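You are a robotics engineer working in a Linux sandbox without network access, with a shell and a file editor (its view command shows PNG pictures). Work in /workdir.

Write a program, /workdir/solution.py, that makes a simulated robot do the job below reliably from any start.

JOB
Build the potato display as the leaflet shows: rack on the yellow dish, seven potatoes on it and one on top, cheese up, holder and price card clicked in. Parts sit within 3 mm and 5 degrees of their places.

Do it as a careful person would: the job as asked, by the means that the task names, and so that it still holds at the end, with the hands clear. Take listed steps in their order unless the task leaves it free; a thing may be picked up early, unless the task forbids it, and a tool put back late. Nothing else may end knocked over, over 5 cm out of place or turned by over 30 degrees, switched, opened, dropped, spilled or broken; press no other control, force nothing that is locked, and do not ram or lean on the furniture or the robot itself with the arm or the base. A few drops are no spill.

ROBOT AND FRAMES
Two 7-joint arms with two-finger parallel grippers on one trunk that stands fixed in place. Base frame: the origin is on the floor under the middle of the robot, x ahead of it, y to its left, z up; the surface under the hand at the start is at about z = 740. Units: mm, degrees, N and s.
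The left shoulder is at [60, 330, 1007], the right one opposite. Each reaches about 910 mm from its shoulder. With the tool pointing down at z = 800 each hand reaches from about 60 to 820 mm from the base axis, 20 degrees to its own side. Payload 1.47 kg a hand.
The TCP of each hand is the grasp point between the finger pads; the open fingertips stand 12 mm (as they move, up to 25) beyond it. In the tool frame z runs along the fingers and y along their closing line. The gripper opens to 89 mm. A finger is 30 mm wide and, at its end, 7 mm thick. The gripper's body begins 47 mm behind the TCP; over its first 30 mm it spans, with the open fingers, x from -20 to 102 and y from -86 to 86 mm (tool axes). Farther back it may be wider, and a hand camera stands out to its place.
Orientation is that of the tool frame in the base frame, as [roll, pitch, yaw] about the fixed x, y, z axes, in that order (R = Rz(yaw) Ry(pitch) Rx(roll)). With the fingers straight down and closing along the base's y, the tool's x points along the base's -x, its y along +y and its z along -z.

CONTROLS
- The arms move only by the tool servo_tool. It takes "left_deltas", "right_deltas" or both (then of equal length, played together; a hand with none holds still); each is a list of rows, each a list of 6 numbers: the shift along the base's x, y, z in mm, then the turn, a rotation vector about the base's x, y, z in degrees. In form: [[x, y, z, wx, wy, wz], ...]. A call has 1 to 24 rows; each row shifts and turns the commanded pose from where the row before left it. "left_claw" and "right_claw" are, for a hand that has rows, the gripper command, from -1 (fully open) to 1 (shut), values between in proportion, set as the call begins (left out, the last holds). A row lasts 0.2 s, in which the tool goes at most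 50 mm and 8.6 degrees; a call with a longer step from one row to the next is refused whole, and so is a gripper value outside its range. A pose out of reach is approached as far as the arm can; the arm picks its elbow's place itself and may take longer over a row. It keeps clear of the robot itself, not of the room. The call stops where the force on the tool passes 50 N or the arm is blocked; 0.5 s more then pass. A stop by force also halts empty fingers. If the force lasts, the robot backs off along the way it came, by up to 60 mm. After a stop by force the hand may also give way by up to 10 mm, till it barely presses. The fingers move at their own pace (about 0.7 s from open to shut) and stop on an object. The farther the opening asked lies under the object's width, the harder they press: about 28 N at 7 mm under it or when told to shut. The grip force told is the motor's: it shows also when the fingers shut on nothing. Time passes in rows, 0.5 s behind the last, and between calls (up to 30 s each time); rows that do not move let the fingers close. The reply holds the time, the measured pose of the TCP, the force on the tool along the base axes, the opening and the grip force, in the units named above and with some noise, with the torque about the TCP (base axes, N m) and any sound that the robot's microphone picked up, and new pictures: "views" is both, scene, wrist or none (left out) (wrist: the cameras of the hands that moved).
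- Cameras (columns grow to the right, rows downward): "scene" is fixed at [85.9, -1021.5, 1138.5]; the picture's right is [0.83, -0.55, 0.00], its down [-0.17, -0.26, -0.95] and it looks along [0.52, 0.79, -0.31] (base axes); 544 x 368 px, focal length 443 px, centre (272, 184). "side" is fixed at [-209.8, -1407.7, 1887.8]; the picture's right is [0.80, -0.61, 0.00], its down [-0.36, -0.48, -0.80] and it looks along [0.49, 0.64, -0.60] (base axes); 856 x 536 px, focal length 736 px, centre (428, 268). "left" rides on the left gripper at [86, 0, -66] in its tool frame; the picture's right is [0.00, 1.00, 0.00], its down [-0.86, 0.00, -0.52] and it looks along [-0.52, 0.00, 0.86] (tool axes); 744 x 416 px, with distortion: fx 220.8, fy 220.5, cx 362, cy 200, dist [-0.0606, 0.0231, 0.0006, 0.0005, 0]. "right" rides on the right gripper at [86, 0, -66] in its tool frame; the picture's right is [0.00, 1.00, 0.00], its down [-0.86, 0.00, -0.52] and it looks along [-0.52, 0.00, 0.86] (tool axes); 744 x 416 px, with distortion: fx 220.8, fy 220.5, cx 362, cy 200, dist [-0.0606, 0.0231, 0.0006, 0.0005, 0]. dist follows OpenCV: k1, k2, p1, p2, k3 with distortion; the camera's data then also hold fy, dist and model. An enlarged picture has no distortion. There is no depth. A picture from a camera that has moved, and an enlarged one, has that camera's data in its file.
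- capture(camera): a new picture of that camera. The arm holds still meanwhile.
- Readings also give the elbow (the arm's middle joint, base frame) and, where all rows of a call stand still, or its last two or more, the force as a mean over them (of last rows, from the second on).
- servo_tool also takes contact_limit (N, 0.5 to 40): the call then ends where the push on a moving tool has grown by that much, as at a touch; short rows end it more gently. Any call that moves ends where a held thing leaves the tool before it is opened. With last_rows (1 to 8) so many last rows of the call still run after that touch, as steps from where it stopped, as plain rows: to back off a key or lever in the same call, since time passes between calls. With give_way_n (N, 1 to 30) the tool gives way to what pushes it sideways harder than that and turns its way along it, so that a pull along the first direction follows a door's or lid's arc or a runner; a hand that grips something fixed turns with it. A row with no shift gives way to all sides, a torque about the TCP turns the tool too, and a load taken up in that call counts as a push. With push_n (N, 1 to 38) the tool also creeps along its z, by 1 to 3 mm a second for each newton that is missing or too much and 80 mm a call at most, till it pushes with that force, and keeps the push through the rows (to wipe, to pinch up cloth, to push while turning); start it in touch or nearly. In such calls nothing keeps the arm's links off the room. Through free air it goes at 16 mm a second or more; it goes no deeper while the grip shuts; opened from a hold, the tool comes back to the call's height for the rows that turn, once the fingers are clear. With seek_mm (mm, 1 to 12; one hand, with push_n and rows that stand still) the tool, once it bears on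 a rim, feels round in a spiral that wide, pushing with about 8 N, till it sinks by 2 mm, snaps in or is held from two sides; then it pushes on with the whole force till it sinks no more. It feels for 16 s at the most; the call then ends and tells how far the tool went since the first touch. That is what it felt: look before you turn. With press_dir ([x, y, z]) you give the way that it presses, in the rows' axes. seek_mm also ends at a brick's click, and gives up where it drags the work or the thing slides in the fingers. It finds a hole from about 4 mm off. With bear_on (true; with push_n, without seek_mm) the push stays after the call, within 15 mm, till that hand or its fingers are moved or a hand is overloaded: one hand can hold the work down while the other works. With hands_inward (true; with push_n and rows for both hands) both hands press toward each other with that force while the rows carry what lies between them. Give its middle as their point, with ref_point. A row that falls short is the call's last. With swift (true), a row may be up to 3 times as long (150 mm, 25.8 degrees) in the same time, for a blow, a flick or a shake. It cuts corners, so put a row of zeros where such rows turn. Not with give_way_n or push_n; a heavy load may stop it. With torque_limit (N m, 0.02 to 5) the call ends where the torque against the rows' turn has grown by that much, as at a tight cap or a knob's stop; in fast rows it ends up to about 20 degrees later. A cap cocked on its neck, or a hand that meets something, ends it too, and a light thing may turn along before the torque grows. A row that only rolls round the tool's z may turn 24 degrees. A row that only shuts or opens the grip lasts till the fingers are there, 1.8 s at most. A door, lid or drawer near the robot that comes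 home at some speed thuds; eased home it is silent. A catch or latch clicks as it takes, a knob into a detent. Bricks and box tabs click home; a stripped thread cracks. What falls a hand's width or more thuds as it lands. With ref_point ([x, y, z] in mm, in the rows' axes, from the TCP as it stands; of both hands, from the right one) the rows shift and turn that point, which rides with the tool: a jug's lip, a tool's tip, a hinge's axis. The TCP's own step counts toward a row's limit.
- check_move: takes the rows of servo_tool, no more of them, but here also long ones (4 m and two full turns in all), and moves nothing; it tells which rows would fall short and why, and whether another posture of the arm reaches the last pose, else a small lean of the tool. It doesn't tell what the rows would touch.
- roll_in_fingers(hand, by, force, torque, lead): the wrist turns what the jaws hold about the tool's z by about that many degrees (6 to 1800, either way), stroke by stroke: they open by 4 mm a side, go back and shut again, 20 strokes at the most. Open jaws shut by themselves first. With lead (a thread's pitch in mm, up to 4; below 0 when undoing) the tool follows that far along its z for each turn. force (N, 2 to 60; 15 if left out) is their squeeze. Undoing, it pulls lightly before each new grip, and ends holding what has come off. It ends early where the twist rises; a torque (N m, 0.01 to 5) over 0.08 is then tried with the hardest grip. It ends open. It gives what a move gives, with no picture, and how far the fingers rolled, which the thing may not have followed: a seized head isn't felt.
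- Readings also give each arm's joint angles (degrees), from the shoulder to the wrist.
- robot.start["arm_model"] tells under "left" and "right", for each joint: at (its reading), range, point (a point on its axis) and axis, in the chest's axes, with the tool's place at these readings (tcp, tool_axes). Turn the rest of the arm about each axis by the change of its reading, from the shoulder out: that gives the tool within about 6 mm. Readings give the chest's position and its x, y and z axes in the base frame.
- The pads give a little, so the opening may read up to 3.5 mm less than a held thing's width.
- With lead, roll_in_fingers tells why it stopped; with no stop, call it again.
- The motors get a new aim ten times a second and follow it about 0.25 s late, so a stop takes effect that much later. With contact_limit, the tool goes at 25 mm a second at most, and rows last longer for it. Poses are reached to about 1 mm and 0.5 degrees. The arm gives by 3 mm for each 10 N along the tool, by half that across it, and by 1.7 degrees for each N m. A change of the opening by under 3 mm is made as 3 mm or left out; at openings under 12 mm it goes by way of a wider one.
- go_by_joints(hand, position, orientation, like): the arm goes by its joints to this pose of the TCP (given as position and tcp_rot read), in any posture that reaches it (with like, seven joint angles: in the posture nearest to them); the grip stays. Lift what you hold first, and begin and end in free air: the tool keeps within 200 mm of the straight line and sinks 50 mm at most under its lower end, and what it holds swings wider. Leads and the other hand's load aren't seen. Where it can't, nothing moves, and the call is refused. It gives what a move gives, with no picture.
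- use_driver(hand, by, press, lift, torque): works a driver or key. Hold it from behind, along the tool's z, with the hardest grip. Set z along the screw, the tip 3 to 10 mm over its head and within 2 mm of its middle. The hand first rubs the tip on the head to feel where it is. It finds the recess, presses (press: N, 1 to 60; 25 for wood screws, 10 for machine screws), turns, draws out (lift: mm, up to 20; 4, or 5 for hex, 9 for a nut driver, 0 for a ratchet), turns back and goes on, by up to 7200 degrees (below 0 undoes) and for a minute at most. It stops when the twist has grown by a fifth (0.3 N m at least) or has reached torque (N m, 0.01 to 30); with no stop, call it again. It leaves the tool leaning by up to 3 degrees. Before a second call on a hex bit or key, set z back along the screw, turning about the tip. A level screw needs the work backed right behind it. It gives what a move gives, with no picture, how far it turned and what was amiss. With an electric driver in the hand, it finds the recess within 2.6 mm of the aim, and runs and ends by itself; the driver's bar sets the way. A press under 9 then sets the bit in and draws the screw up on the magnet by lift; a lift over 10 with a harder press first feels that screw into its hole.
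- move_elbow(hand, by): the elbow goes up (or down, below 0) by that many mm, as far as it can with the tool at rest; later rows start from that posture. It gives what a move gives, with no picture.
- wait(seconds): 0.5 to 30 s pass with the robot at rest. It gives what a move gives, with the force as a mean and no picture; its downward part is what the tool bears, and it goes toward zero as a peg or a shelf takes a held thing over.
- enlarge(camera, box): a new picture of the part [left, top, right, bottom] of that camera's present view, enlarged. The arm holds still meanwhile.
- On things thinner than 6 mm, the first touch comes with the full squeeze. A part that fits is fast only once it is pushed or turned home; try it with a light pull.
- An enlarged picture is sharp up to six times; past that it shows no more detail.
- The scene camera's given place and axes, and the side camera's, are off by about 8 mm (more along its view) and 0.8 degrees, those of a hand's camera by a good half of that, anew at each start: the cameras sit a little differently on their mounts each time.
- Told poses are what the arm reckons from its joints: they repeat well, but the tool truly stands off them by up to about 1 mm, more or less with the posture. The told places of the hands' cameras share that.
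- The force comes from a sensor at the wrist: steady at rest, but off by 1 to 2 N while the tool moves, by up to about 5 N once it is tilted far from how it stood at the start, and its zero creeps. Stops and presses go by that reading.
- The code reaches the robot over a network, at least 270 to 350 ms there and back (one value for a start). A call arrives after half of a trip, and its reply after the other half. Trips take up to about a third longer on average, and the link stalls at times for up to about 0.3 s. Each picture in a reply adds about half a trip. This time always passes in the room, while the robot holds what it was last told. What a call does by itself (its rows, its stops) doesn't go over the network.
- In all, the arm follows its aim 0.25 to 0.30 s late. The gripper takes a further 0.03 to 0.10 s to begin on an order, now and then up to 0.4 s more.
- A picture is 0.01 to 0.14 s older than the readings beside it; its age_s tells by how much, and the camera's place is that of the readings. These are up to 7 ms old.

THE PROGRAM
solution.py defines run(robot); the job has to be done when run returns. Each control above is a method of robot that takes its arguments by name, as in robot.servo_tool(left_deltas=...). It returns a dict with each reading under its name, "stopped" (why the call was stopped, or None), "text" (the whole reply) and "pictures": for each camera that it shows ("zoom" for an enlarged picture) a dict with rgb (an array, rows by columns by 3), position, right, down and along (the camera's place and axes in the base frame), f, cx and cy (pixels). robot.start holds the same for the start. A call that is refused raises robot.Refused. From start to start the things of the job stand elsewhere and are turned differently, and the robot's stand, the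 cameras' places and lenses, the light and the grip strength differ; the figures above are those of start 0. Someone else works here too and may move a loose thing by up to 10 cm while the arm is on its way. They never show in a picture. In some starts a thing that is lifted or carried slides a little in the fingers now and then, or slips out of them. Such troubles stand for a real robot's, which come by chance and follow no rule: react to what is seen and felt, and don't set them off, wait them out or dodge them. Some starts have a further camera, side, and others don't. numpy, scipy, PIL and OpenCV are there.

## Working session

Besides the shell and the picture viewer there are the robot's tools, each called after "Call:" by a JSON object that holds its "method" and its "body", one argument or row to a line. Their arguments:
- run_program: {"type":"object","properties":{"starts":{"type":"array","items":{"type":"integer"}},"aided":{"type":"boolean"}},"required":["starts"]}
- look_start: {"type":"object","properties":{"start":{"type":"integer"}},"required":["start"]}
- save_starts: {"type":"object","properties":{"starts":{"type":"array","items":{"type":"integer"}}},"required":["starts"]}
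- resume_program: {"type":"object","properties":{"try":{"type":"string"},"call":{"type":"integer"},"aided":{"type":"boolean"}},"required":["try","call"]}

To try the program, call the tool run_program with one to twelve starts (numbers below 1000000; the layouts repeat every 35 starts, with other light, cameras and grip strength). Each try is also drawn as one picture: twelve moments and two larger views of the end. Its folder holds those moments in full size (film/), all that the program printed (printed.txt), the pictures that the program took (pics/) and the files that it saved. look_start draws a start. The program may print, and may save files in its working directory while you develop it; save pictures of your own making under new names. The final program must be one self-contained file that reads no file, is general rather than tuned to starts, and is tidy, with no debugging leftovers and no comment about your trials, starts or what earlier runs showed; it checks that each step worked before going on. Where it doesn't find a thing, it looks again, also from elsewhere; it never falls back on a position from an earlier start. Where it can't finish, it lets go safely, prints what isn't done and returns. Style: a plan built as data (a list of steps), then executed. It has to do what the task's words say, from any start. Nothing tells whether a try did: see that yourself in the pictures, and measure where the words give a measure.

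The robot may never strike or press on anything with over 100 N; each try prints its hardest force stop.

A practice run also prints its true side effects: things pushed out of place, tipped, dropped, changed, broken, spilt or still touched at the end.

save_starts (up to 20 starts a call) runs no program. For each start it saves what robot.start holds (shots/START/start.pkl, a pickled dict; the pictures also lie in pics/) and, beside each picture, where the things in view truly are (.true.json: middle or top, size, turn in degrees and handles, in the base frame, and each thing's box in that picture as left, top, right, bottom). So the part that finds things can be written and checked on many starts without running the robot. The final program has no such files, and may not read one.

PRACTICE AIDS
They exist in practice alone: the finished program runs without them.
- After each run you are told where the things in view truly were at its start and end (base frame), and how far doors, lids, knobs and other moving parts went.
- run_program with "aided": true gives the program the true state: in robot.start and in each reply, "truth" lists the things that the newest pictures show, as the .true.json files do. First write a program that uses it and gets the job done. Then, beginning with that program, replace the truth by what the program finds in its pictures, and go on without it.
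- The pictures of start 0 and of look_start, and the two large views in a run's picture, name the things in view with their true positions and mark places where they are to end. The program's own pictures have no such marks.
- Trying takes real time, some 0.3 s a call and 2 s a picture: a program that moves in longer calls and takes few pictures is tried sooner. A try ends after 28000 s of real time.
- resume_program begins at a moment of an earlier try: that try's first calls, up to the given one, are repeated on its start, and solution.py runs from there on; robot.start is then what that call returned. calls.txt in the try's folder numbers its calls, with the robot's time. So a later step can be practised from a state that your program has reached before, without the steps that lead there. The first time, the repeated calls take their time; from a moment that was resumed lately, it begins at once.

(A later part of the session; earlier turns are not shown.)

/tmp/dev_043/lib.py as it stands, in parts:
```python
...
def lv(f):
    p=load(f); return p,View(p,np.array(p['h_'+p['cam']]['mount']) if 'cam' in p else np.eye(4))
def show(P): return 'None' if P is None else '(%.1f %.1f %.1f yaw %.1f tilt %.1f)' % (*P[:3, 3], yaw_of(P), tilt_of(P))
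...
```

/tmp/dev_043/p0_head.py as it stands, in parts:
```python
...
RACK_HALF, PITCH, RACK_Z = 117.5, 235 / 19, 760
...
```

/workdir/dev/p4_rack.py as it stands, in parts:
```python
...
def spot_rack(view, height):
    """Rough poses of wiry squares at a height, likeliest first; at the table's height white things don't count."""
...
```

```bash
cd /workdir/runs/044_start186; awk '/ACT price/{p=1} p' log.txt | cut -c1-200 | head -120
```

```text
ACT price card clicked in #782 1225s R [15, 11, 11, 101, -13, 50, 32] [161, -293, 1285]
    143_findblock_rz see_block (728.7 -447.4 768.0 yaw -104.9 tilt 0.0) 0.93 T(728 -448 754 yaw -105 tilt 0)
    143_findblock_rz see_outline (715.7 -503.9 746.0 yaw -105.2 tilt 0.0) 0.97 
    144_takecard_rw see_outline (729.0 -447.9 768.0 yaw -104.4 tilt 0.0) 0.80 
    145_lineupcard_lz see_outline (687.9 -105.9 818.5 yaw -84.6 tilt 0.4) 0.93 
    145_lineupcard_lz see_outline (686.5 -105.2 966.0 yaw -84.4 tilt 0.6) 0.75 
    in hand card [-0.2, 0.0, -1.6, 0.0, 0.0, 0.0]
    146_lineupcard_lz see_outline (687.9 -106.2 818.5 yaw -84.6 tilt 0.6) 0.93 
    146_lineupcard_lz see_outline (687.5 -104.5 952.6 yaw -84.9 tilt 0.7) 0.82 
    in hand card [0.1, -0.0, -11.8, 0.0, 0.1, 0.0]
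    147_lineupcard_lz see_outline (687.9 -106.0 818.5 yaw -84.6 tilt 0.4) 0.92 
    147_lineupcard_lz see_outline (687.6 -104.9 952.5 yaw -84.4 tilt 0.4) 0.76 
    in hand card [-0.5, 0.0, -4.4, 0.0, 0.1, 0.0]
    148_lineupcard_lz see_outline (687.9 -105.9 818.6 yaw -84.6 tilt 0.4) 0.92 
    148_lineupcard_lz see_outline (687.7 -105.1 952.5 yaw -84.7 tilt 0.5) 0.67 
    in hand card [0.4, -0.0, -6.9, 0.0, -0.4, 0.0]
    149_lineupcard_lz see_outline (687.9 -105.9 818.5 yaw -84.6 tilt 0.4) 0.92 
    149_lineupcard_lz see_outline (687.5 -105.2 952.6 yaw -84.5 tilt 0.4) 0.66 
    in hand card [-0.0, 0.0, -5.6, 0.0, -0.1, 0.0]
  TROUBLE #856 ['x', 'setcard', 'clickin'] the card does not click in
ACT price card clicked in #868 1365s R [-20, 45, -11, 52, 32, 91, -104] [285, -421, 1179]
    150_findblock_rz see_block (730.0 -447.6 768.0 yaw -104.6 tilt 0.0) 0.94 T(730 -448 754 yaw -105 tilt 0)
    150_findblock_rz see_outline (716.0 -501.7 746.0 yaw -104.7 tilt 0.0) 1.00 
    151_takecard_rw see_outline (730.9 -448.3 768.0 yaw -104.1 tilt 0.0) 0.80 
    152_lineupcard_lz see_outline (687.9 -105.9 818.1 yaw -84.6 tilt 0.6) 0.94 
    152_lineupcard_lz see_outline (687.6 -104.7 952.2 yaw -84.9 tilt 0.6) 0.84 
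    in hand card [0.8, -0.0, -15.0, -0.0, -0.2, -0.0]
    153_lineupcard_lz see_outline (688.0 -106.4 817.9 yaw -84.6 tilt 0.9) 0.92 
    153_lineupcard_lz see_outline (687.4 -104.3 952.1 yaw -84.4 tilt 0.6) 0.81 
    in hand card [0.2, -0.0, -5.0, -0.0, 0.4, -0.0]
    154_lineupcard_lz see_outline (688.0 -106.4 817.9 yaw -84.6 tilt 0.9) 0.92 
    154_lineupcard_lz see_outline (688.6 -103.6 951.4 yaw -84.9 tilt 0.9) 0.76 
    in hand card [0.2, -0.0, -5.3, -0.0, 0.2, -0.0]
    155_lineupcard_lz see_outline (688.0 -106.4 817.9 yaw -84.6 tilt 0.9) 0.92 
    155_lineupcard_lz see_outline (687.4 -104.7 952.1 yaw -84.5 tilt 0.7) 0.61 
    in hand card [-0.3, 0.0, -12.2, -0.0, 0.5, 0.0]
    156_lineupcard_lz see_outline (688.0 -106.4 817.9 yaw -84.6 tilt 0.9) 0.92 
    156_lineupcard_lz see_outline (687.8 -101.4 951.6 yaw -84.4 tilt 0.5) 0.69 
    in hand card [-3.2, -0.0, -4.9, -0.0, 0.5, -0.0]
    157_lineupcard_lz see_outline (688.0 -106.4 817.9 yaw -84.6 tilt 0.9) 0.92 
    157_lineupcard_lz see_outline (687.8 -103.9 951.8 yaw -84.4 tilt 0.6) 0.57 
    in hand card [1.0, -0.0, -12.1, -0.0, -0.1, -0.0]
  TROUBLE #953 ['x', 'setcard', 'clickin'] the card does not click in
ACT price card clicked in #965 1523s R [-19, 44, -10, 52, 31, 90, -104] [285, -418, 1181]
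    158_findblock_rz see_block (729.9 -447.5 768.0 yaw -104.8 tilt 0.0) 0.94 T(730 -448 754 yaw -105 tilt 0)
    158_findblock_rz see_outline (714.7 -505.5 746.0 yaw -104.8 tilt 0.0) 1.00 
    159_takecard_rw see_outline (730.7 -448.2 768.0 yaw -104.2 tilt 0.0) 0.82 
    160_lineupcard_lz see_outline (687.9 -106.1 818.3 yaw -84.6 tilt 0.8) 0.94 
    160_lineupcard_lz see_outline (687.2 -104.6 952.6 yaw -84.3 tilt 0.5) 0.84 
    in hand card [0.9, -0.0, -14.4, 0.0, -0.0, 0.0]
    161_lineupcard_lz see_outline (687.9 -106.0 818.3 yaw -84.6 tilt 0.7) 0.93 
    161_lineupcard_lz see_outline (687.3 -105.2 952.6 yaw -84.8 tilt 0.8) 0.69 
    in hand card [-0.1, -0.0, -11.6, -0.0, 0.4, 0.0]
    162_lineupcard_lz see_outline (687.9 -105.8 818.3 yaw -84.6 tilt 0.6) 0.93 
    162_lineupcard_lz see_outline (687.3 -104.8 952.5 yaw -84.4 tilt 0.5) 0.61 
    in hand card [-0.3, -0.0, -11.9, 0.0, 0.3, 0.0]
    163_lineupcard_lz see_outline (687.9 -106.1 818.3 yaw -84.6 tilt 0.7) 0.92 
    163_lineupcard_lz see_outline (686.8 -104.7 952.7 yaw -84.4 tilt 0.6) 0.55 
    in hand card [-0.5, -0.0, -11.6, 0.0, 0.4, 0.0]
    164_lineupcard_lz see_outline (687.9 -105.9 818.3 yaw -84.6 tilt 0.7) 0.93 
    164_lineupcard_lz see_outline (687.3 -104.2 952.4 yaw -84.9 tilt 0.9) 0.58 
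    in hand card [0.4, 0.0, -5.6, -0.0, -0.4, 0.0]
    165_lineupcard_lz see_outline (687.9 -105.9 818.3 yaw -84.6 tilt 0.7) 0.93 
    165_lineupcard_lz see_outline (689.0 -105.5 951.5 yaw -84.7 tilt 0.7) 0.54 
    in hand card [1.4, -0.0, -7.6, -0.0, 0.2, 0.0]
    166_lineupcard_lz see_outline (687.9 -106.1 818.2 yaw -84.6 tilt 0.8) 0.92 
    166_lineupcard_lz see_outline (686.7 -104.7 952.8 yaw -84.7 tilt 0.7) 0.52 
    in hand card [0.7, -0.1, -10.6, -0.0, -0.2, 0.0]
    ! #1050 lineupcard 1650s r [685.5, -100.3, 1095.1] [0.6, -0.6, 0.2] 1.9 [0, 55, 51, 24, -18, 100, -69] right hand out of reach, approached as far as the arm can: row 1 (row 1: the arm is stretched
    ! #1053 lineupcard 1653s r [684.7, -101.4, 1095.9] [0.5, -0.7, 0.0] 1.9 [0, 54, 49, 26, -16, 100, -70] right hand out of reach, approached as far as the arm can: row 1 (row 1: the arm is stretched
    ! #1056 lineupcard 1657s r [685.2, -101.7, 1097.1] [0.7, -0.9, 0.3] 1.9 [1, 55, 48, 24, -16, 101, -70] right hand out of reach, approached as far as the arm can: row 1 (row 1: the arm is stretched
  TROUBLE #1058 ['x', 'setcard', 'clickin', 'lineupcard'] the right hand cannot get to where it should
ACT price card clicked in #1069 1678s R [-44, 51, 43, 51, -7, 87, -88] [265, -479, 1163]
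    167_findblock_rz see_block (729.3 -447.5 768.0 yaw -105.0 tilt 0.0) 0.84 T(729 -448 754 yaw -105 tilt 0)
    167_findblock_rz see_outline None 0.54 
    167_findblock_rz see_outline (716.7 -490.1 761.2 yaw -105.0 tilt 16.3) 1.00 
    170_findfallen_rz see_lying_card None -1.00 T(715 -501 792 yaw -105 tilt 16)
    171_findfallen_rz see_lying_card None -1.00 T(715 -501 792 yaw -105 tilt 16)
    174_findfallen_rz see_lying_card None 0.18 T(715 -501 792 yaw -105 tilt 16)
    175_takecard_rw see_outline (729.3 -447.6 768.0 yaw -104.8 tilt 0.0) 0.67 
    176_lineupcard_lz see_outline (687.8 -105.1 817.8 yaw -84.6 tilt 2.0) 0.96 
    176_lineupcard_lz see_outline (687.7 -106.9 962.5 yaw -84.2 tilt 1.2) 0.81 
    in hand card [-2.9, 0.1, -3.2, -0.0, -2.9, 0.0]
    177_lineupcard_lz see_outline (687.8 -105.1 817.8 yaw -84.6 tilt 2.0) 0.96 
    177_lineupcard_lz see_outline (688.4 -110.8 963.6 yaw -84.7 tilt 1.5) 0.76 
    in hand card [0.1, 0.0, -0.5, 0.0, -0.5, 0.0]
    178_lineupcard_lz see_outline (687.8 -105.1 817.8 yaw -84.6 tilt 2.0) 0.96 
    178_lineupcard_lz see_outline (687.7 -109.8 951.8 yaw -84.6 tilt 2.0) 0.78 
    in hand card [0.0, 0.0, -12.0, 0.0, -0.2, 0.0]
    179_lineupcard_lz see_outline (687.8 -105.1 817.6 yaw -84.6 tilt 2.7) 0.93 
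    179_lineupcard_lz see_outline (688.7 -109.2 951.0 yaw -84.7 tilt 2.6) 0.72 
    in hand card [-2.1, 0.0, -7.8, -0.0, -0.1, -0.0]
    180_lineupcard_lz see_outline (687.8 -105.1 817.6 yaw -84.6 tilt 2.7) 0.96 
    180_lineupcard_lz see_outline (686.4 -101.1 952.3 yaw -84.7 tilt 2.6) 0.57 
    in hand card [-10.4, -0.0, -11.3, -0.0, 0.1, -0.0]
    181_lineupcard_lz see_outline (687.8 -105.1 817.6 yaw -84.6 tilt 2.7) 0.96 
    181_lineupcard_lz see_outline (687.9 -103.1 951.4 yaw -84.2 tilt 2.8) 0.51 
    in hand card [-8.2, 0.0, -12.9, -0.0, -0.1, -0.0]
    182_lineupcard_lz see_outline (687.8 -105.1 817.6 yaw -84.6 tilt 2.7) 0.96 
    182_lineupcard_lz see_outline (687.5 -101.3 951.6 yaw -84.8 tilt 2.7) 0.55 
    in hand card [-10.5, -0.0, -11.6, -0.0, 0.1, -0.0]
    183_lineupcard_lz see_outline (687.8 -105.1 817.6 yaw -84.6 tilt 2.7) 0.96 
    183_lineupcard_lz see_outline (687.2 -102.8 951.8 yaw -84.6 tilt 2.6) 0.52 
    in hand card [-8.2, 0.0, -5.4, -0.0, -0.2, -0.0]
    184_lineupcard_lz see_outline (687.8 -105.1 817.6 yaw -84.6 tilt 2.7) 0.96 
    184_lineupcard_lz see_outline (688.0 -101.4 951.3 yaw -84.7 tilt 2.7) 0.54 
    in hand card [-9.4, -0.1, -13.5, -0.0, -0.1, -0.0]
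    ! #1193 lineupcard 1864s r [690.6, -155.5, 1102.1] [0.7, -0.7, 0.1] 1.9 [-6, 59, 72, 20, -34, 106, -71] right hand out of reach, approached as far as the arm can: row 2 (row 2: the arm is stretche
    ! #1196 lineupcard 1867s r [690.4, -157.0, 1103.1] [0.6, -0.5, 0.0] 1.9 [-9, 58, 71, 24, -31, 104, -71] right hand out of reach, approached as far as the arm can: row 1 (row 1: the arm is stretche
    ! #1199 lineupcard 1871s r [690.3, -157.7, 1104.1] [0.7, -0.4, -0.1] 1.9 [-8, 58, 70, 23, -30, 105, -71] right hand out of reach, approached as far as the arm can: row 1 (row 1: the arm is stretch
  TROUBLE #1201 ['x', 'setcard', 'clickin', 'lineupcard'] the right hand cannot get to where it should
    ! #1209 recover 1885s r [681.0, -579.7, 928.4] [0.9, -1.0, 0.3] 1.9 [-48, 77, 68, 24, -21, 101, -95] right hand out of reach, approached as far as the arm can: row 1 (row 1: the arm is stretched; 
    ! #1212 recover 1889s r [680.9, -579.6, 928.4] [1.1, -0.8, 0.4] 1.9 [-48, 77, 68, 23, -21, 101, -95] right hand out of reach, approached as far as the arm can: row 1 (row 1: the arm is stretched; 
    ! #1215 recover 1892s r [680.8, -579.7, 927.3] [1.0, -1.1, 0.4] 1.9 [-48, 77, 68, 23, -20, 101, -96] right hand out of reach, approached as far as the arm can: row 1 (row 1: the arm is stretched; 
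  TROUBLE #1217 ['x', 'recover'] the right hand cannot get to where it should
ACT price card clicked in #1217 1894s R [-48, 77, 68, 23, -20, 101, -96] [292, -511, 1054]
    ! #1220 setcard 1902s r [688.6, -169.2, 1110.6] [0.8, -0.5, 0.0] 1.9 [-8, 57, 62, 22, -23, 105, -73] right hand out of reach, approached as far as the arm can: row 8 (row 8: the arm is stretched; 
    ! #1223 setcard 1905s r [687.7, -168.4, 1111.1] [0.7, -0.6, 0.0] 1.9 [-8, 56, 63, 22, -23, 105, -73] right hand out of reach, approached as far as the arm can: row 1 (row 1: the arm is stretched; 
    ! #1226 setcard 1908s r [688.4, -167.8, 1111.0] [0.8, -0.7, 0.0] 1.9 [-8, 56, 63, 22, -23, 105, -73] right hand out of reach, approached as far as the arm can: row 1 (row 1: the arm is stretched; 
  TROUBLE #1228 ['x', 'setcard'] the right hand cannot get to where it should
```

```bash
cd /workdir/dev; ls ../runs/044_start192/*findloose*.png | head -3; cat > /tmp/t.py <<'EOF'
from lib import *
for f in sorted(glob.glob('../runs/044_start192/*findlooserack_rw.json'))[:2]:
    p,view=lv(f); print(f,[show(P) for P in spot_rack(view,RACK_Z)])
EOF
./py /tmp/t.py
```

```text
../runs/044_start192/019_findlooserack_rw.png
../runs/044_start192/020_findlooserack_rw.png
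../runs/044_start192/021_findlooserack_rw.png
../runs/044_start192/019_findlooserack_rw.json ['(750.0 328.0 760.0 yaw 12.0 tilt 0.0)', '(480.0 -512.0 760.0 yaw 12.0 tilt 0.0)', '(882.0 -140.0 760.0 yaw 42.0 tilt 0.0)']
../runs/044_start192/020_findlooserack_rw.json ['(732.0 328.0 760.0 yaw 6.0 tilt 0.0)', '(480.0 -470.0 760.0 yaw 0.0 tilt 0.0)', '(882.0 -140.0 760.0 yaw 42.0 tilt 0.0)']
```

```bash
cd /workdir/dev; wc -l p*.py; cat p0_head.py p1_geom.py
```

```text
    62 p0_head.py
   108 p1_geom.py
   120 p2_potato.py
    12 p3_calib.py
   148 p3_edges.py
   123 p4_rack.py
   178 p4_sign.py
   227 p5_hand.py
   121 p5_moves.py
   825 p6_job.py
    49 p7_plan.py
  1973 total
import collections
import contextlib
import itertools

import cv2
import numpy as np
from numpy.linalg import inv, norm
from scipy.ndimage import gaussian_filter1d
from scipy.optimize import least_squares
from scipy.spatial import cKDTree
from scipy.spatial.transform import Rotation

SPECKS = np.array([
    (-29.10, -10.43, 1.13), (-26.98, 4.61, -0.56), (-26.58, 1.42, -0.73), (-25.06, 10.02, -0.39),
    (-23.79, -14.21, -0.33), (-22.75, 10.89, -1.10), (-19.91, 16.21, 0.17), (-19.79, -10.53, -1.53),
    (-17.23, 1.25, -0.74), (-15.44, -18.29, -0.93), (-14.97, 5.33, -0.46), (-12.78, 13.59, -1.05),
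    (-11.20, -21.28, 0.15), (-11.20, 17.04, 0.01), (-10.70, 3.22, -0.03), (-6.97, 11.25, -0.71),
    (-6.20, 7.87, 0.52), (-5.82, -12.51, -0.35), (-5.22, 12.42, -0.90), (-4.94, -7.53, 0.06),
    (-4.85, 10.79, -0.65), (-2.39, 18.46, -0.55), (-0.99, 16.00, -1.09), (-0.22, 13.31, -0.98),
    (3.14, -12.67, 0.07), (5.49, 18.26, -0.58), (6.74, -20.35, 0.75), (8.40, -6.05, 0.48),
    (10.96, 1.68, 0.94), (11.10, -1.01, 0.80), (11.66, -9.02, 0.01), (13.59, 11.51, -0.50),
    (15.22, -5.07, 0.64), (15.99, 2.47, 0.85), (18.25, 7.62, 0.10), (18.57, -6.66, 0.48),
    (20.98, -9.88, 1.74), (23.60, -6.00, 1.64), (27.82, 0.50, 1.50),
])

POTATO_GRIP, POTATO_HALF, POTATO_Z = (-0.7, -1.6, -5), (33.5, 26.5), 785
FREE_SPOTS = [*itertools.product((-88, -44, 0), (-75, -37, 0, 37)), *itertools.product((-215, -265), (-60, -20, -100, 20, -140, 60))]
PLACES = {'back right': (48, 70, 40.5), 'back left': (-48, 70, 40.5), 'right': (77, 0, 40.5), 'middle': (0, 0, 40.5),
          'left': (-77, 0, 40.5), 'front right': (48, -70, 40.5), 'front left': (-48, -70, 40.5), 'top': (0, 0, 80.5)}

TABLE_MIDDLE, TABLE_HALF, TABLE_Z = (600, -200), (420, 660), 740
DISH_HALF, SQUARENESS, RIM_Z = 135, 3.2, 811
RACK_HALF, PITCH, RACK_Z = 117.5, 235 / 19, 760
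SOCKET = np.array([0, 108, 24])
BLOCK, BLOCK_Z = ((-115, -22, -28), (115, 22, 0)), 768
BAR = (-48.5, -4.5, 115), (48.5, 4.5, 131)
BAR_FRONT = (-48.5, -4.5, 115), (48.5, -1, 131)
STEM = (-6, -1.5, 0), (6, 1.5, 115)
CARD = (-45, -1, 0), (45, 1, 70)

SHOULDERS = {'left': (60, 330, 1007), 'right': (60, -330, 1007)}
WRIST = (76, 247)
HAND_BALLS = [(0, 55, -55, 32), (0, -55, -55, 32), (0, 0, -70, 40), (86, 0, -66, 25), (-35, 0, -115, 32),
              (0, 0, -150, 42), (0, 0, -200, 42), (0, 0, -260, 45)]
CAMERA_CORNERS = [(102, -25, -47), (102, 25, -47)]
RACK_BALLS = [(117, 0, 15, 22), (-117, 0, 15, 22), (0, 108, 15, 12)]
SIGN_BALLS = [(x, 108, z, 8) for x in (-45, 0, 45) for z in (120, 155, 185)]
BLOCK_BALLS = [(x, 0, -22, 25) for x in range(-100, 101, 25)] + [(x, 0, 33, 18) for x in (28, 58, 88)]
REACH, EASY_REACH = 630, 555
OPEN = 88.7
HOOK_REACH = 112
ATTEMPTS = 6
VIEWPOINTS = [((600, -380, 1220), 26), ((680, -400, 1200), 15), ((580, -540, 1160), 10), ((620, -200, 1200), 20)]
LOOKOUTS = [(540, 150, 1130), (600, 60, 1100), (480, 260, 1130)]
TRAY_VIEWS = [(-45, 0, 430), (-170, -90, 400), (-130, 90, 400)]
OPEN_GROUND = list(itertools.product(range(400, 601, 40), (-590, -540, -640)))
FREE_EDGE, EDGE_VIEW = (230, -635), (300, -635, 1020)
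LEVEL_POSTURE = (-103, 21, 0, 126, 48, 115, 113)
CALIBRATION_VIEWS = [(-80, 0, 150, 0), (0, 20, 190, 90), (0, 20, 280, 0), (0, 20, 190, -90), (80, 0, 150, 0)]

AXES = ('x', 'y', 'z', 'roll', 'pitch', 'yaw')
FLAT, UPRIGHT = ('x', 'y', 'yaw'), ('x', 'z', 'pitch')


# ---------------------------------------------------------------- geometry

def turn(axis, degrees):
    return cv2.Rodrigues(np.radians(degrees) * np.eye(3)['xyz'.index(axis)])[0]


def frame(axes=np.eye(3), origin=(0, 0, 0)):
    pose = np.eye(4)
    pose[:3, :3], pose[:3, 3] = axes, origin
    return pose


def level(x, y, z, yaw=0):
    """An upright pose."""
    return frame(turn('z', yaw), (x, y, z))


def twist(values):
    """The pose given by three shifts and a rotation vector."""
    return frame(Rotation.from_rotvec(values[3:], degrees=True).as_matrix(), values[:3])


def shifted(pose, x=0, y=0, z=0):
    """The pose moved along the base's axes."""
    return level(x, y, z) @ pose


def apply(pose, points):
    return np.asarray(points, float) @ pose[:3, :3].T + pose[:3, 3]


def wrap(angle, period=360):
    return (angle + period / 2) % period - period / 2


def yaw_of(pose):
    return np.degrees(np.arctan2(pose[1, 0] - pose[0, 1], pose[0, 0] + pose[1, 1]))


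def tilt_of(pose):
    return np.degrees(np.arccos(np.clip(pose[2, 2], -1, 1)))


def upright(pose, z=None):
    return level(pose[0, 3], pose[1, 3], pose[2, 3] if z is None else z, yaw_of(pose))


def apart(a, b):
    """Level distance between two poses."""
    return norm(a[:2, 3] - b[:2, 3])


def angle_between(a, b):
    return np.degrees(Rotation.from_matrix(a[:3, :3].T @ b[:3, :3]).magnitude())


def line(start, end, count):
    return np.linspace(start, end, count)


class View:
    """A picture and the place of its camera."""

    def __init__(self, picture, mount=np.eye(4)):
        self.rgb = np.asarray(picture['rgb'])[..., :3].astype(np.float32)
        axes = np.array([picture['right'], picture['down'], picture['along']], float).T
        self.told = frame(Rotation.from_matrix(axes).as_matrix(), picture['position'])
        self.pose = self.told @ mount
        self.focal = np.array([picture['f'], picture.get('fy') or picture['f']], float)
        self.centre = np.array([picture['cx'], picture['cy']], float) - 0.5
        self.lens = np.zeros(5) if picture.get('dist') is None else np.array(picture['dist'], float)

    def project(self, points, camera=None):
        local = apply(inv(self.pose if camera is None else camera), points)
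        depth = np.maximum(local[..., 2], 1e-3)
        x, y = np.clip(local[..., 0] / depth, -9, 9), np.clip(local[..., 1] / depth, -9, 9)
        k1, k2, p1, p2, k3 = self.lens
        r2 = x * x + y * y
        gain = 1 + r2 * (k1 + r2 * (k2 + r2 * k3))
        bent = [x * gain + 2 * p1 * x * y + p2 * (r2 + 2 * x * x), y * gain + p1 * (r2 + 2 * y * y) + 2 * p2 * x * y]
        return np.stack(bent, -1) * self.focal + self.centre

    def rays(self, pixels):
        plain = ((np.asarray(pixels, float) - self.centre) / self.focal).reshape(-1, 1, 2)
        plain = cv2.undistortPointsIter(plain, np.eye(3), self.lens, None, None, (3, 30, 1e-8))
        return np.c_[plain.reshape(-1, 2), np.ones(len(plain))] @ self.pose[:3, :3].T

    def on_plane(self, rays, plane):
        """Where rays from the camera meet the x-y plane of a pose, in that pose's axes."""
        eye, rays = apply(inv(plane), self.pose[:3, 3]), rays @ plane[:3, :3]
        return eye[:2] - rays[:, :2] * eye[2] / rays[:, 2:]

    def scale(self, point):
        """Pixels to the millimetre at a point."""
        return self.focal[0] / max(apply(inv(self.pose), point)[2], 20)

    def sample(self, image, points):
        """The image's values at a 2-D array of points; NaN outside the picture."""
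        pixels = np.clip(self.project(points), -9, 9999).astype(np.float32)
        return cv2.remap(image.astype(np.float32), pixels, None, cv2.INTER_LINEAR, borderValue=(np.nan,) * 4)

    def plan(self, image, plane, half, step):
        """The image redrawn on a plane: rows along its x, columns along its y."""
        x, y = (np.arange(-h, h + step / 2, step) for h in half)
        grid = np.stack([*np.meshgrid(x, y, indexing='ij'), np.zeros((len(x), len(y)))], -1)
        return self.sample(image, apply(plane, grid))
```

```bash
cd /workdir/dev; cat p5_hand.py p5_moves.py
```

```text
# ---------------------------------------------------------------- the hands

class Trouble(Exception):
    """Something did not go as it should."""


def need(value, complaint):
    """Passes a result on, unless it is missing or false."""
    if value is None or value is False or value is np.False_:
        raise Trouble(complaint)
    return value


def tool(point, facing, tilt=0):
    """A tool pose: its camera's side faces that way, and its fingers lean that way from straight down."""
    return frame(turn('z', facing) @ turn('y', -tilt) @ np.diag([1.0, -1.0, -1.0]), point)


def facing_of(pose):
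    return np.degrees(np.arctan2(pose[1, 0] + pose[0, 1], pose[0, 0] - pose[1, 1]))


class Hand:
    """One arm with its gripper, its camera and what it holds."""

    def __init__(self, robot, name):
        self.robot, self.name, self.reply = robot, name, robot.start
        self.aim = self.pose
        model = robot.start['arm_model'][name]
        self.shoulder_sense = np.sign(model['axis'][0][2])
        self.wrist_sense = np.sign(np.dot(model['axis'][6], model['tool_axes'][2]))
        self.shoulder = np.array(SHOULDERS[name], float)
        self.lens = View(robot.start['pictures'][name])
        self.camera = inv(self.pose) @ self.lens.told
        self.mount = np.eye(4)
        self.load = self.source = self.load_width = None

    def read(self, key):
        return self.reply[self.name + '_' + key]

    @property
    def pose(self):
        return frame(Rotation.from_euler('xyz', self.read('tcp_rot'), degrees=True).as_matrix(), self.read('position'))

    @property
    def holds(self):
        return self.load is not None and self.read('width') > 0.85 * self.load_width - 0.6

    @property
    def twist(self):
        """How far the upper arm is turned about its length, or the forearm beyond what a leaning hand needs."""
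        angles = np.abs(self.read('joint angles'))
        return max(angles[2], angles[4] - 30)

    def bearing(self, pose):
        x, y = pose[:2, 3] - self.shoulder[:2]
        return np.degrees(np.arctan2(y, x))

    def wrist_turn(self, pose):
        return abs(wrap(self.bearing(pose) - facing_of(pose)))

    def stretch(self, pose):
        """How far the wrist joint is from the shoulder at a tool pose."""
        offset = apply(inv(pose), self.shoulder) + (0, 0, WRIST[1])
        return np.hypot(offset[2], norm(offset[:2]) - WRIST[0])

    def clearance(self, pose, balls):
        """How far the hand and its wrist stay from some balls (rows of x, y, z and radius) at a tool pose."""
        toward = apply(inv(pose), self.shoulder)[:2]
        body = np.array(HAND_BALLS + [(*(WRIST[0] * toward / norm(toward)), -WRIST[1], 65)])
        return (norm(apply(pose, body[:, :3])[:, None] - balls[:, :3], axis=-1) - body[:, 3:] - balls[:, 3]).min()

    def easiest(self, poses, ease=EASY_REACH):
        """The first pose that is reached with ease, else the one that stretches the arm least."""
        return min(poses, key=lambda pose: max(ease, self.stretch(pose)))

    def send(self, rows, width=None, **options):
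        if width is not None:
            options[self.name + '_claw'] = float(np.clip(1 - 2 * width / OPEN, -1, 1))
        self.reply = self.robot.servo_tool(**{self.name + '_deltas': np.array(rows, float).tolist()}, **options)
        if self.reply['stopped']:
            self.aim = self.pose
        return not self.reply['stopped']

    def path(self, goal, step, spin, pivot):
        """Poses from the present aim to the goal: the pivot goes straight, the wrist the way that its range allows."""
        swing = wrap(facing_of(goal) - facing_of(self.aim))
        wrist = self.wrist_sense * self.read('joint angles')[6] + wrap(self.bearing(goal) - self.bearing(self.aim))
        if abs(wrist - swing) > 165 and abs(swing) > 20:
            swing = min(swing, swing - np.sign(swing) * 360, key=lambda s: abs(wrist - s))
        axes = self.aim[:3, :3]
        lean = Rotation.from_matrix(turn('z', -swing) @ goal[:3, :3] @ axes.T).as_rotvec(degrees=True)
        start, end = apply(self.aim, pivot), apply(goal, pivot)
        count = int(np.ceil(max(1, norm(end - start) / step, (abs(swing) + norm(lean)) / spin)))
        return [frame(turn('z', swing * part) @ Rotation.from_rotvec(lean * part, degrees=True).as_matrix() @ axes,
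                      start + (end - start) * part) @ frame(origin=-np.array(pivot, float))
                for part in np.linspace(0, 1, count + 1)[1:]]

    def follow(self, poses, **options):
        """Goes through poses, a row for each; False where the arm was stopped."""
        rows = [[*(b[:3, 3] - a[:3, 3]), *Rotation.from_matrix(b[:3, :3] @ a[:3, :3].T).as_rotvec(degrees=True)]
                for a, b in zip([self.aim] + poses, poses)]
        if not all(self.send(rows[k:k + 24], **options) for k in range(0, len(rows), 24)):
            return False
        self.aim = poses[-1]
        return True

    def push(self, goal, step, force, **options):
        """Goes slowly toward a pose; False where it met that much resistance first."""
        return self.follow(self.path(goal, step, 2, (0, 0, 0)), contact_limit=force, **options)

    def go(self, goal, step=40, spin=8, pivot=(0, 0, 0), **options):
        """Goes straight to a pose in free air."""
        for _ in range(3):
            need(self.follow(self.path(goal, step, spin, pivot), **options), f'the {self.name} hand was stopped')
            for _ in range(2):
                if norm(self.pose[:3, 3] - goal[:3, 3]) < 5 and angle_between(self.pose, goal) < 3:
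                    return
                need(norm(self.read('contact_force')) < 15, f'the {self.name} hand has met something')
                self.pause()
            self.aim = self.pose
        raise Trouble(f'the {self.name} hand cannot get to where it should')

    def under(self, pose, height):
        """A pose raised to a height, or as far toward it as the arm reaches."""
        raised = [shifted(pose, z=rise) for rise in np.arange(height - pose[2, 3], 0, -10)]
        return self.easiest(raised + [pose], REACH)

    def rise(self, height, **options):
        if self.aim[2, 3] < height - 2:
            self.go(self.under(self.aim, height), **options)

    def drawn_in(self, pose, way):
        """A pose brought that much nearer to the shoulder."""
        return shifted(pose, *turn('z', self.bearing(pose)) @ (-way, 0, 0))

    def travel(self, goal, height, **options):
        """Goes up to a height, across, and down to the goal; nearer the shoulder where the straight way is out of reach."""
        self.rise(height, step=25)
        over = self.under(goal, height)
        excess = max(map(self.stretch, self.path(over, 40, 8, (0, 0, 0)))) - REACH - 12
        for pose in [self.drawn_in(self.aim, excess + 5), self.drawn_in(over, excess + 5), over] if excess > 0 else [over]:
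            self.go(pose, **options)
        if self.aim[2, 3] > goal[2, 3]:
            self.go(goal, step=25)

    def withdraw(self, height):
        """Draws back along the fingers and up to a height, coming in toward the shoulder where reach asks for it."""
        back = self.aim @ level(0, 0, -30 if self.aim[2, 3] < height else 0)
        for pose in (back, shifted(back, z=max(0, height - back[2, 3]))):
            self.go(self.easiest([self.drawn_in(pose, way) for way in range(0, 150, 5)], REACH), step=15)

    def settle(self, goal):
        """Goes to a pose close by and takes out what the arm is off."""
        for _ in range(3):
            self.go(goal, step=10, spin=2)
            self.pause()
            if norm(self.pose[:3, 3] - goal[:3, 3]) < 0.4 and angle_between(self.pose, goal) < 0.25:
                break
            self.aim = self.pose

    def swing(self, goal, like=None):
        """Goes to a pose by the joints; unless a posture is given, the elbow ends over the line from shoulder to hand."""
        bearing = self.bearing(goal)
        like = like or (self.shoulder_sense * bearing, -20, 0, 125, 0, 70, self.wrist_sense * wrap(bearing - facing_of(goal)))
        angles = Rotation.from_matrix(goal[:3, :3]).as_euler('xyz', degrees=True)
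        self.reply = self.robot.go_by_joints(hand=self.name, position=goal[:3, 3].tolist(), orientation=angles.tolist(),
                                             like=[float(angle) for angle in like])
        self.aim = self.pose

    def pause(self):
        self.send([[0] * 6])

    def take(self, thing, least, most, name):
        """Shuts the fingers on a thing whose width lies between two bounds."""
        self.send([[0] * 6] * 2, width=max(0, least - 8))
        need(least < self.read('width') < most, f'the fingers did not close on the {name}')
        self.load, self.source, self.load_width = inv(self.pose) @ thing, thing, self.read('width')
        self.load[1, 3] = (inv(self.aim) @ thing)[1, 3]

    def let_go(self, width):
        self.send([[0] * 6] * 2, width=width)
        self.load = None

    def carrying_to(self, pose):
        """The tool pose that puts what is held at a pose."""
        return pose @ inv(self.load)

    def slid(self, shift, pitch):
        """Poses that what is held may have slid to between the pads; each range is a span and a step."""
        return [pose @ self.load for pose in nearby(self.pose, x=shift, z=shift, pitch=pitch)]

    def seen_holding(self, pose, name):
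        self.load = inv(self.pose) @ need(pose, f'the {name} is not seen in the fingers')

    def eye_at(self, point, facing, tilt):
        """The tool pose that puts the camera at a point."""
        pose = tool((0, 0, 0), facing, tilt)
        return shifted(pose, *(np.array(point) - (pose @ self.camera)[:3, 3]))

    def eye_on(self, point, distance, facing, tilt):
        """The tool pose from which the camera looks at a point."""
        along = (tool((0, 0, 0), facing, tilt) @ self.camera)[:3, 2]
        return self.eye_at(np.array(point) - distance * along, facing, tilt)

    def eye_over(self, point, height):
        """A tool pose from which the camera sees a point from that far above, clear of the fingers."""
        return self.easiest([self.eye_at(point + (height * np.tan(np.radians(17 - tilt)), 0, height), 0, tilt)
                             for tilt in (0, 10, 20, 30)])

    def picture(self):
        self.pause()
        return View(self.robot.capture(camera=self.name)['pictures'][self.name], self.mount)

    def close_up(self, point, half):
        """An enlarged picture of what lies within that many millimetres of a point."""
        self.pause()
        camera = self.pose @ self.camera @ self.mount
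        corners = np.array(point) + half * np.r_[np.eye(3)[:2], -np.eye(3)[:2]] @ camera[:3, :3].T
        pixels = self.lens.project(corners, camera)
        size = np.array(self.lens.rgb.shape[1::-1])
        low = np.clip(pixels.min(0), 0, size - 60)
        high = np.clip(pixels.max(0), low + 60, size)
        box = [int(value) for value in (*low, *high)]
        return View(self.robot.enlarge(camera=self.name, box=box)['pictures']['zoom'], self.mount)


# ---------------------------------------------------------------- grips and ways of sliding things

RACK_SEAT, HOLDER_SEAT, CARD_SEAT = level(0, 0, 4), level(0, 107.5, 0), level(0, 0, 119)
BLOCK_ENDS = [(x, y, 0) for x in (-115, 115) for y in (-22, 22)]
ROUND_BLOCK = [(x, y, TABLE_Z - BLOCK_Z) for x in (-180, 180) for y in (-87, 87)]
BLOCK_AND_HAND = outline(loop([(-115, 22, 0), (115, 22, 0), (115, -22, 0), (86, -80, 0), (-86, -80, 0), (-115, -22, 0)]), 25)
Grip = collections.namedtuple('Grip', 'hand spin tilt width')
PARKING = {'left': tool((400, 400, 1080), 0, 10), 'right': tool((440, -420, 1080), 0, 10)}


def tab_grip(rack, tab, side):
    return rack @ tool((tab * RACK_HALF, 0, 30), side * 90)


def stands(potato):
    return tilt_of(potato) < 30


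def stance(potato):
    """A level pose at a potato's grip point; x runs along the potato or, if it has fallen, the way its cheese looks."""
    heading = yaw_of(potato) if stands(potato) else np.degrees(np.arctan2(potato[1, 2], potato[0, 2]))
    return level(*apply(potato, POTATO_GRIP), heading)


def potato_grips(potato, left, right):
    """Ways to take a potato, the best first: hand, turn from the potato's stance, tilt and opening."""
    if stands(potato):
        ways = [(hand, spins, tilt, width) for spins, width in (((0, 180), 65), ((90, 270), 82), ((45, 135, 225, 315), 80))
                for hand, tilt in ((right, 0), (left, 0), (left, 20), (right, 20), (left, 35))]
    else:
        holds = [(0, -10), (0, 10), (180, 0), (180, 25)] if tilt_of(potato) < 120 else [(0, -20)]
        ways = [(hand, (spin,), tilt, 86) for spin, tilt in holds for hand in (right, left)]
    for hand, spins, tilt, width in ways:
        for spin in sorted(spins, key=lambda spin: hand.wrist_turn(stance(potato) @ tool((0, 0, 0), spin))):
            yield Grip(hand, spin, tilt, width)


def clear_of(potatoes, points):
    """Whether all points lie a little outside the outlines of those potatoes that reach up to them."""
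    return all(norm(apply(inv(stance(potato)), points)[:, :2] / POTATO_HALF, axis=1).min() > 1.12
               for potato in potatoes if potato[2, 3] > points[:, 2].min() - 20)


def stem_grip(holder, tilt):
    return upright(holder) @ tool((0, -8, 86), 90, tilt)


def card_grip(card, tilt):
    return card @ tool((0, 0, 73), 180, tilt)


def card_seat(rack):
    return rack @ HOLDER_SEAT @ CARD_SEAT


def arc(start, end, stride):
    """Level poses after the start up to the end, every step like the one before, as a pushed thing goes."""
    gap = inv(start) @ end
    count = int(np.ceil(max(1, norm(gap[:2, 3]) / stride, abs(yaw_of(gap)) / 4)))
    spin = yaw_of(gap) / count
    shift = np.linalg.solve(sum(turn('z', spin * k) for k in range(count)), (*gap[:2, 3], 0))
    return [start @ np.linalg.matrix_power(level(*shift, spin), k + 1) for k in range(count)]


def plan_draw(block, in_reach, room_at):
    """Where to draw the block to, on a short arc along which there is much room."""
    plans = []
    for slip, spin in itertools.product(np.linspace(-0.3, 0.3, 7), np.linspace(-3.5, 3.5, 15)):
        pose, room = block, 45
        for count in range(45):
            if in_reach(pose):
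                plans.append((10 * count + 200 * abs(slip) + abs(spin) * count - 8 * room, pose))
                break
            pose = pose @ level(10 * slip, -10, 0, spin)
            room = min(room, room_at(pose))
            if room < 0:
                break
    return min(plans, key=lambda plan: plan[0])[1] if plans else None


def plan_shove(hand, thing, home, fingertips, tilts):
    """Tool poses that push a thing away from the robot to its home, leaning no more than the arm's reach asks."""
    poses = [thing @ level(0, -14, 0), thing] + arc(thing, home, 6)
    first, last = (min(tilts, key=lambda tilt: max(REACH - 15, hand.stretch(pose @ tool(fingertips, 90, tilt))))
                   for pose in (poses[0], home))
    return [pose @ tool(fingertips, 90, tilt) for pose, tilt in zip(poses, np.linspace(first, max(first, last), len(poses)))]


def ring(centre, radius):
    return [centre + radius * turn('z', angle)[:, 0] for angle in range(0, 360, 30)]


def plan_route(start, goal, corners, room_at):
    """The first stop on a short way to a goal that keeps out of tight places, by way of some corners if need be."""
    def toll(a, b):
        return norm(b - a) * np.mean(1 + (np.minimum(room_at(line(a, b, 25)), 0) / 8) ** 2)

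    routes = [[start, *first, *stops, goal] for first in [()] + [(point,) for point in ring(start, 80)]
              for count in range(3) for stops in itertools.permutations(corners, count)]
    route = min(routes, key=lambda route: sum(map(toll, route, route[1:])) + 10 * len(route))
    return next((stop for stop in route[1:] if norm(stop - start) > 25), goal)


def fingertips_on(point, facing, tilt):
    """The tool pose at which nearly shut fingers touch a level face at a point."""
    return tool(point, facing, tilt) @ level(15 * np.sign(tilt), 0, -25)


def neck_grip(lying):
    """The grip on a lying holder's stem, just under the bar, from which it can be set in."""
    return upright(lying, TABLE_Z) @ fingertips_on((0, -18, 0), 90, -30)


def lying_grips(lying):
    """Grips on a lying holder's bar or stem that serve to carry it elsewhere, the more upright first."""
    holds = [((x, 0, 0), facing) for x in (-30, 30) for facing in (0, 180)]
    holds += [((0, y, 0), facing) for y in (-30, -55) for facing in (90, -90)]
    return [fingertips_on((*apply(lying, point)[:2], TABLE_Z), yaw_of(lying) + facing, tilt)
            for tilt in (0, 20, 35, 50) for point, facing in holds]
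```

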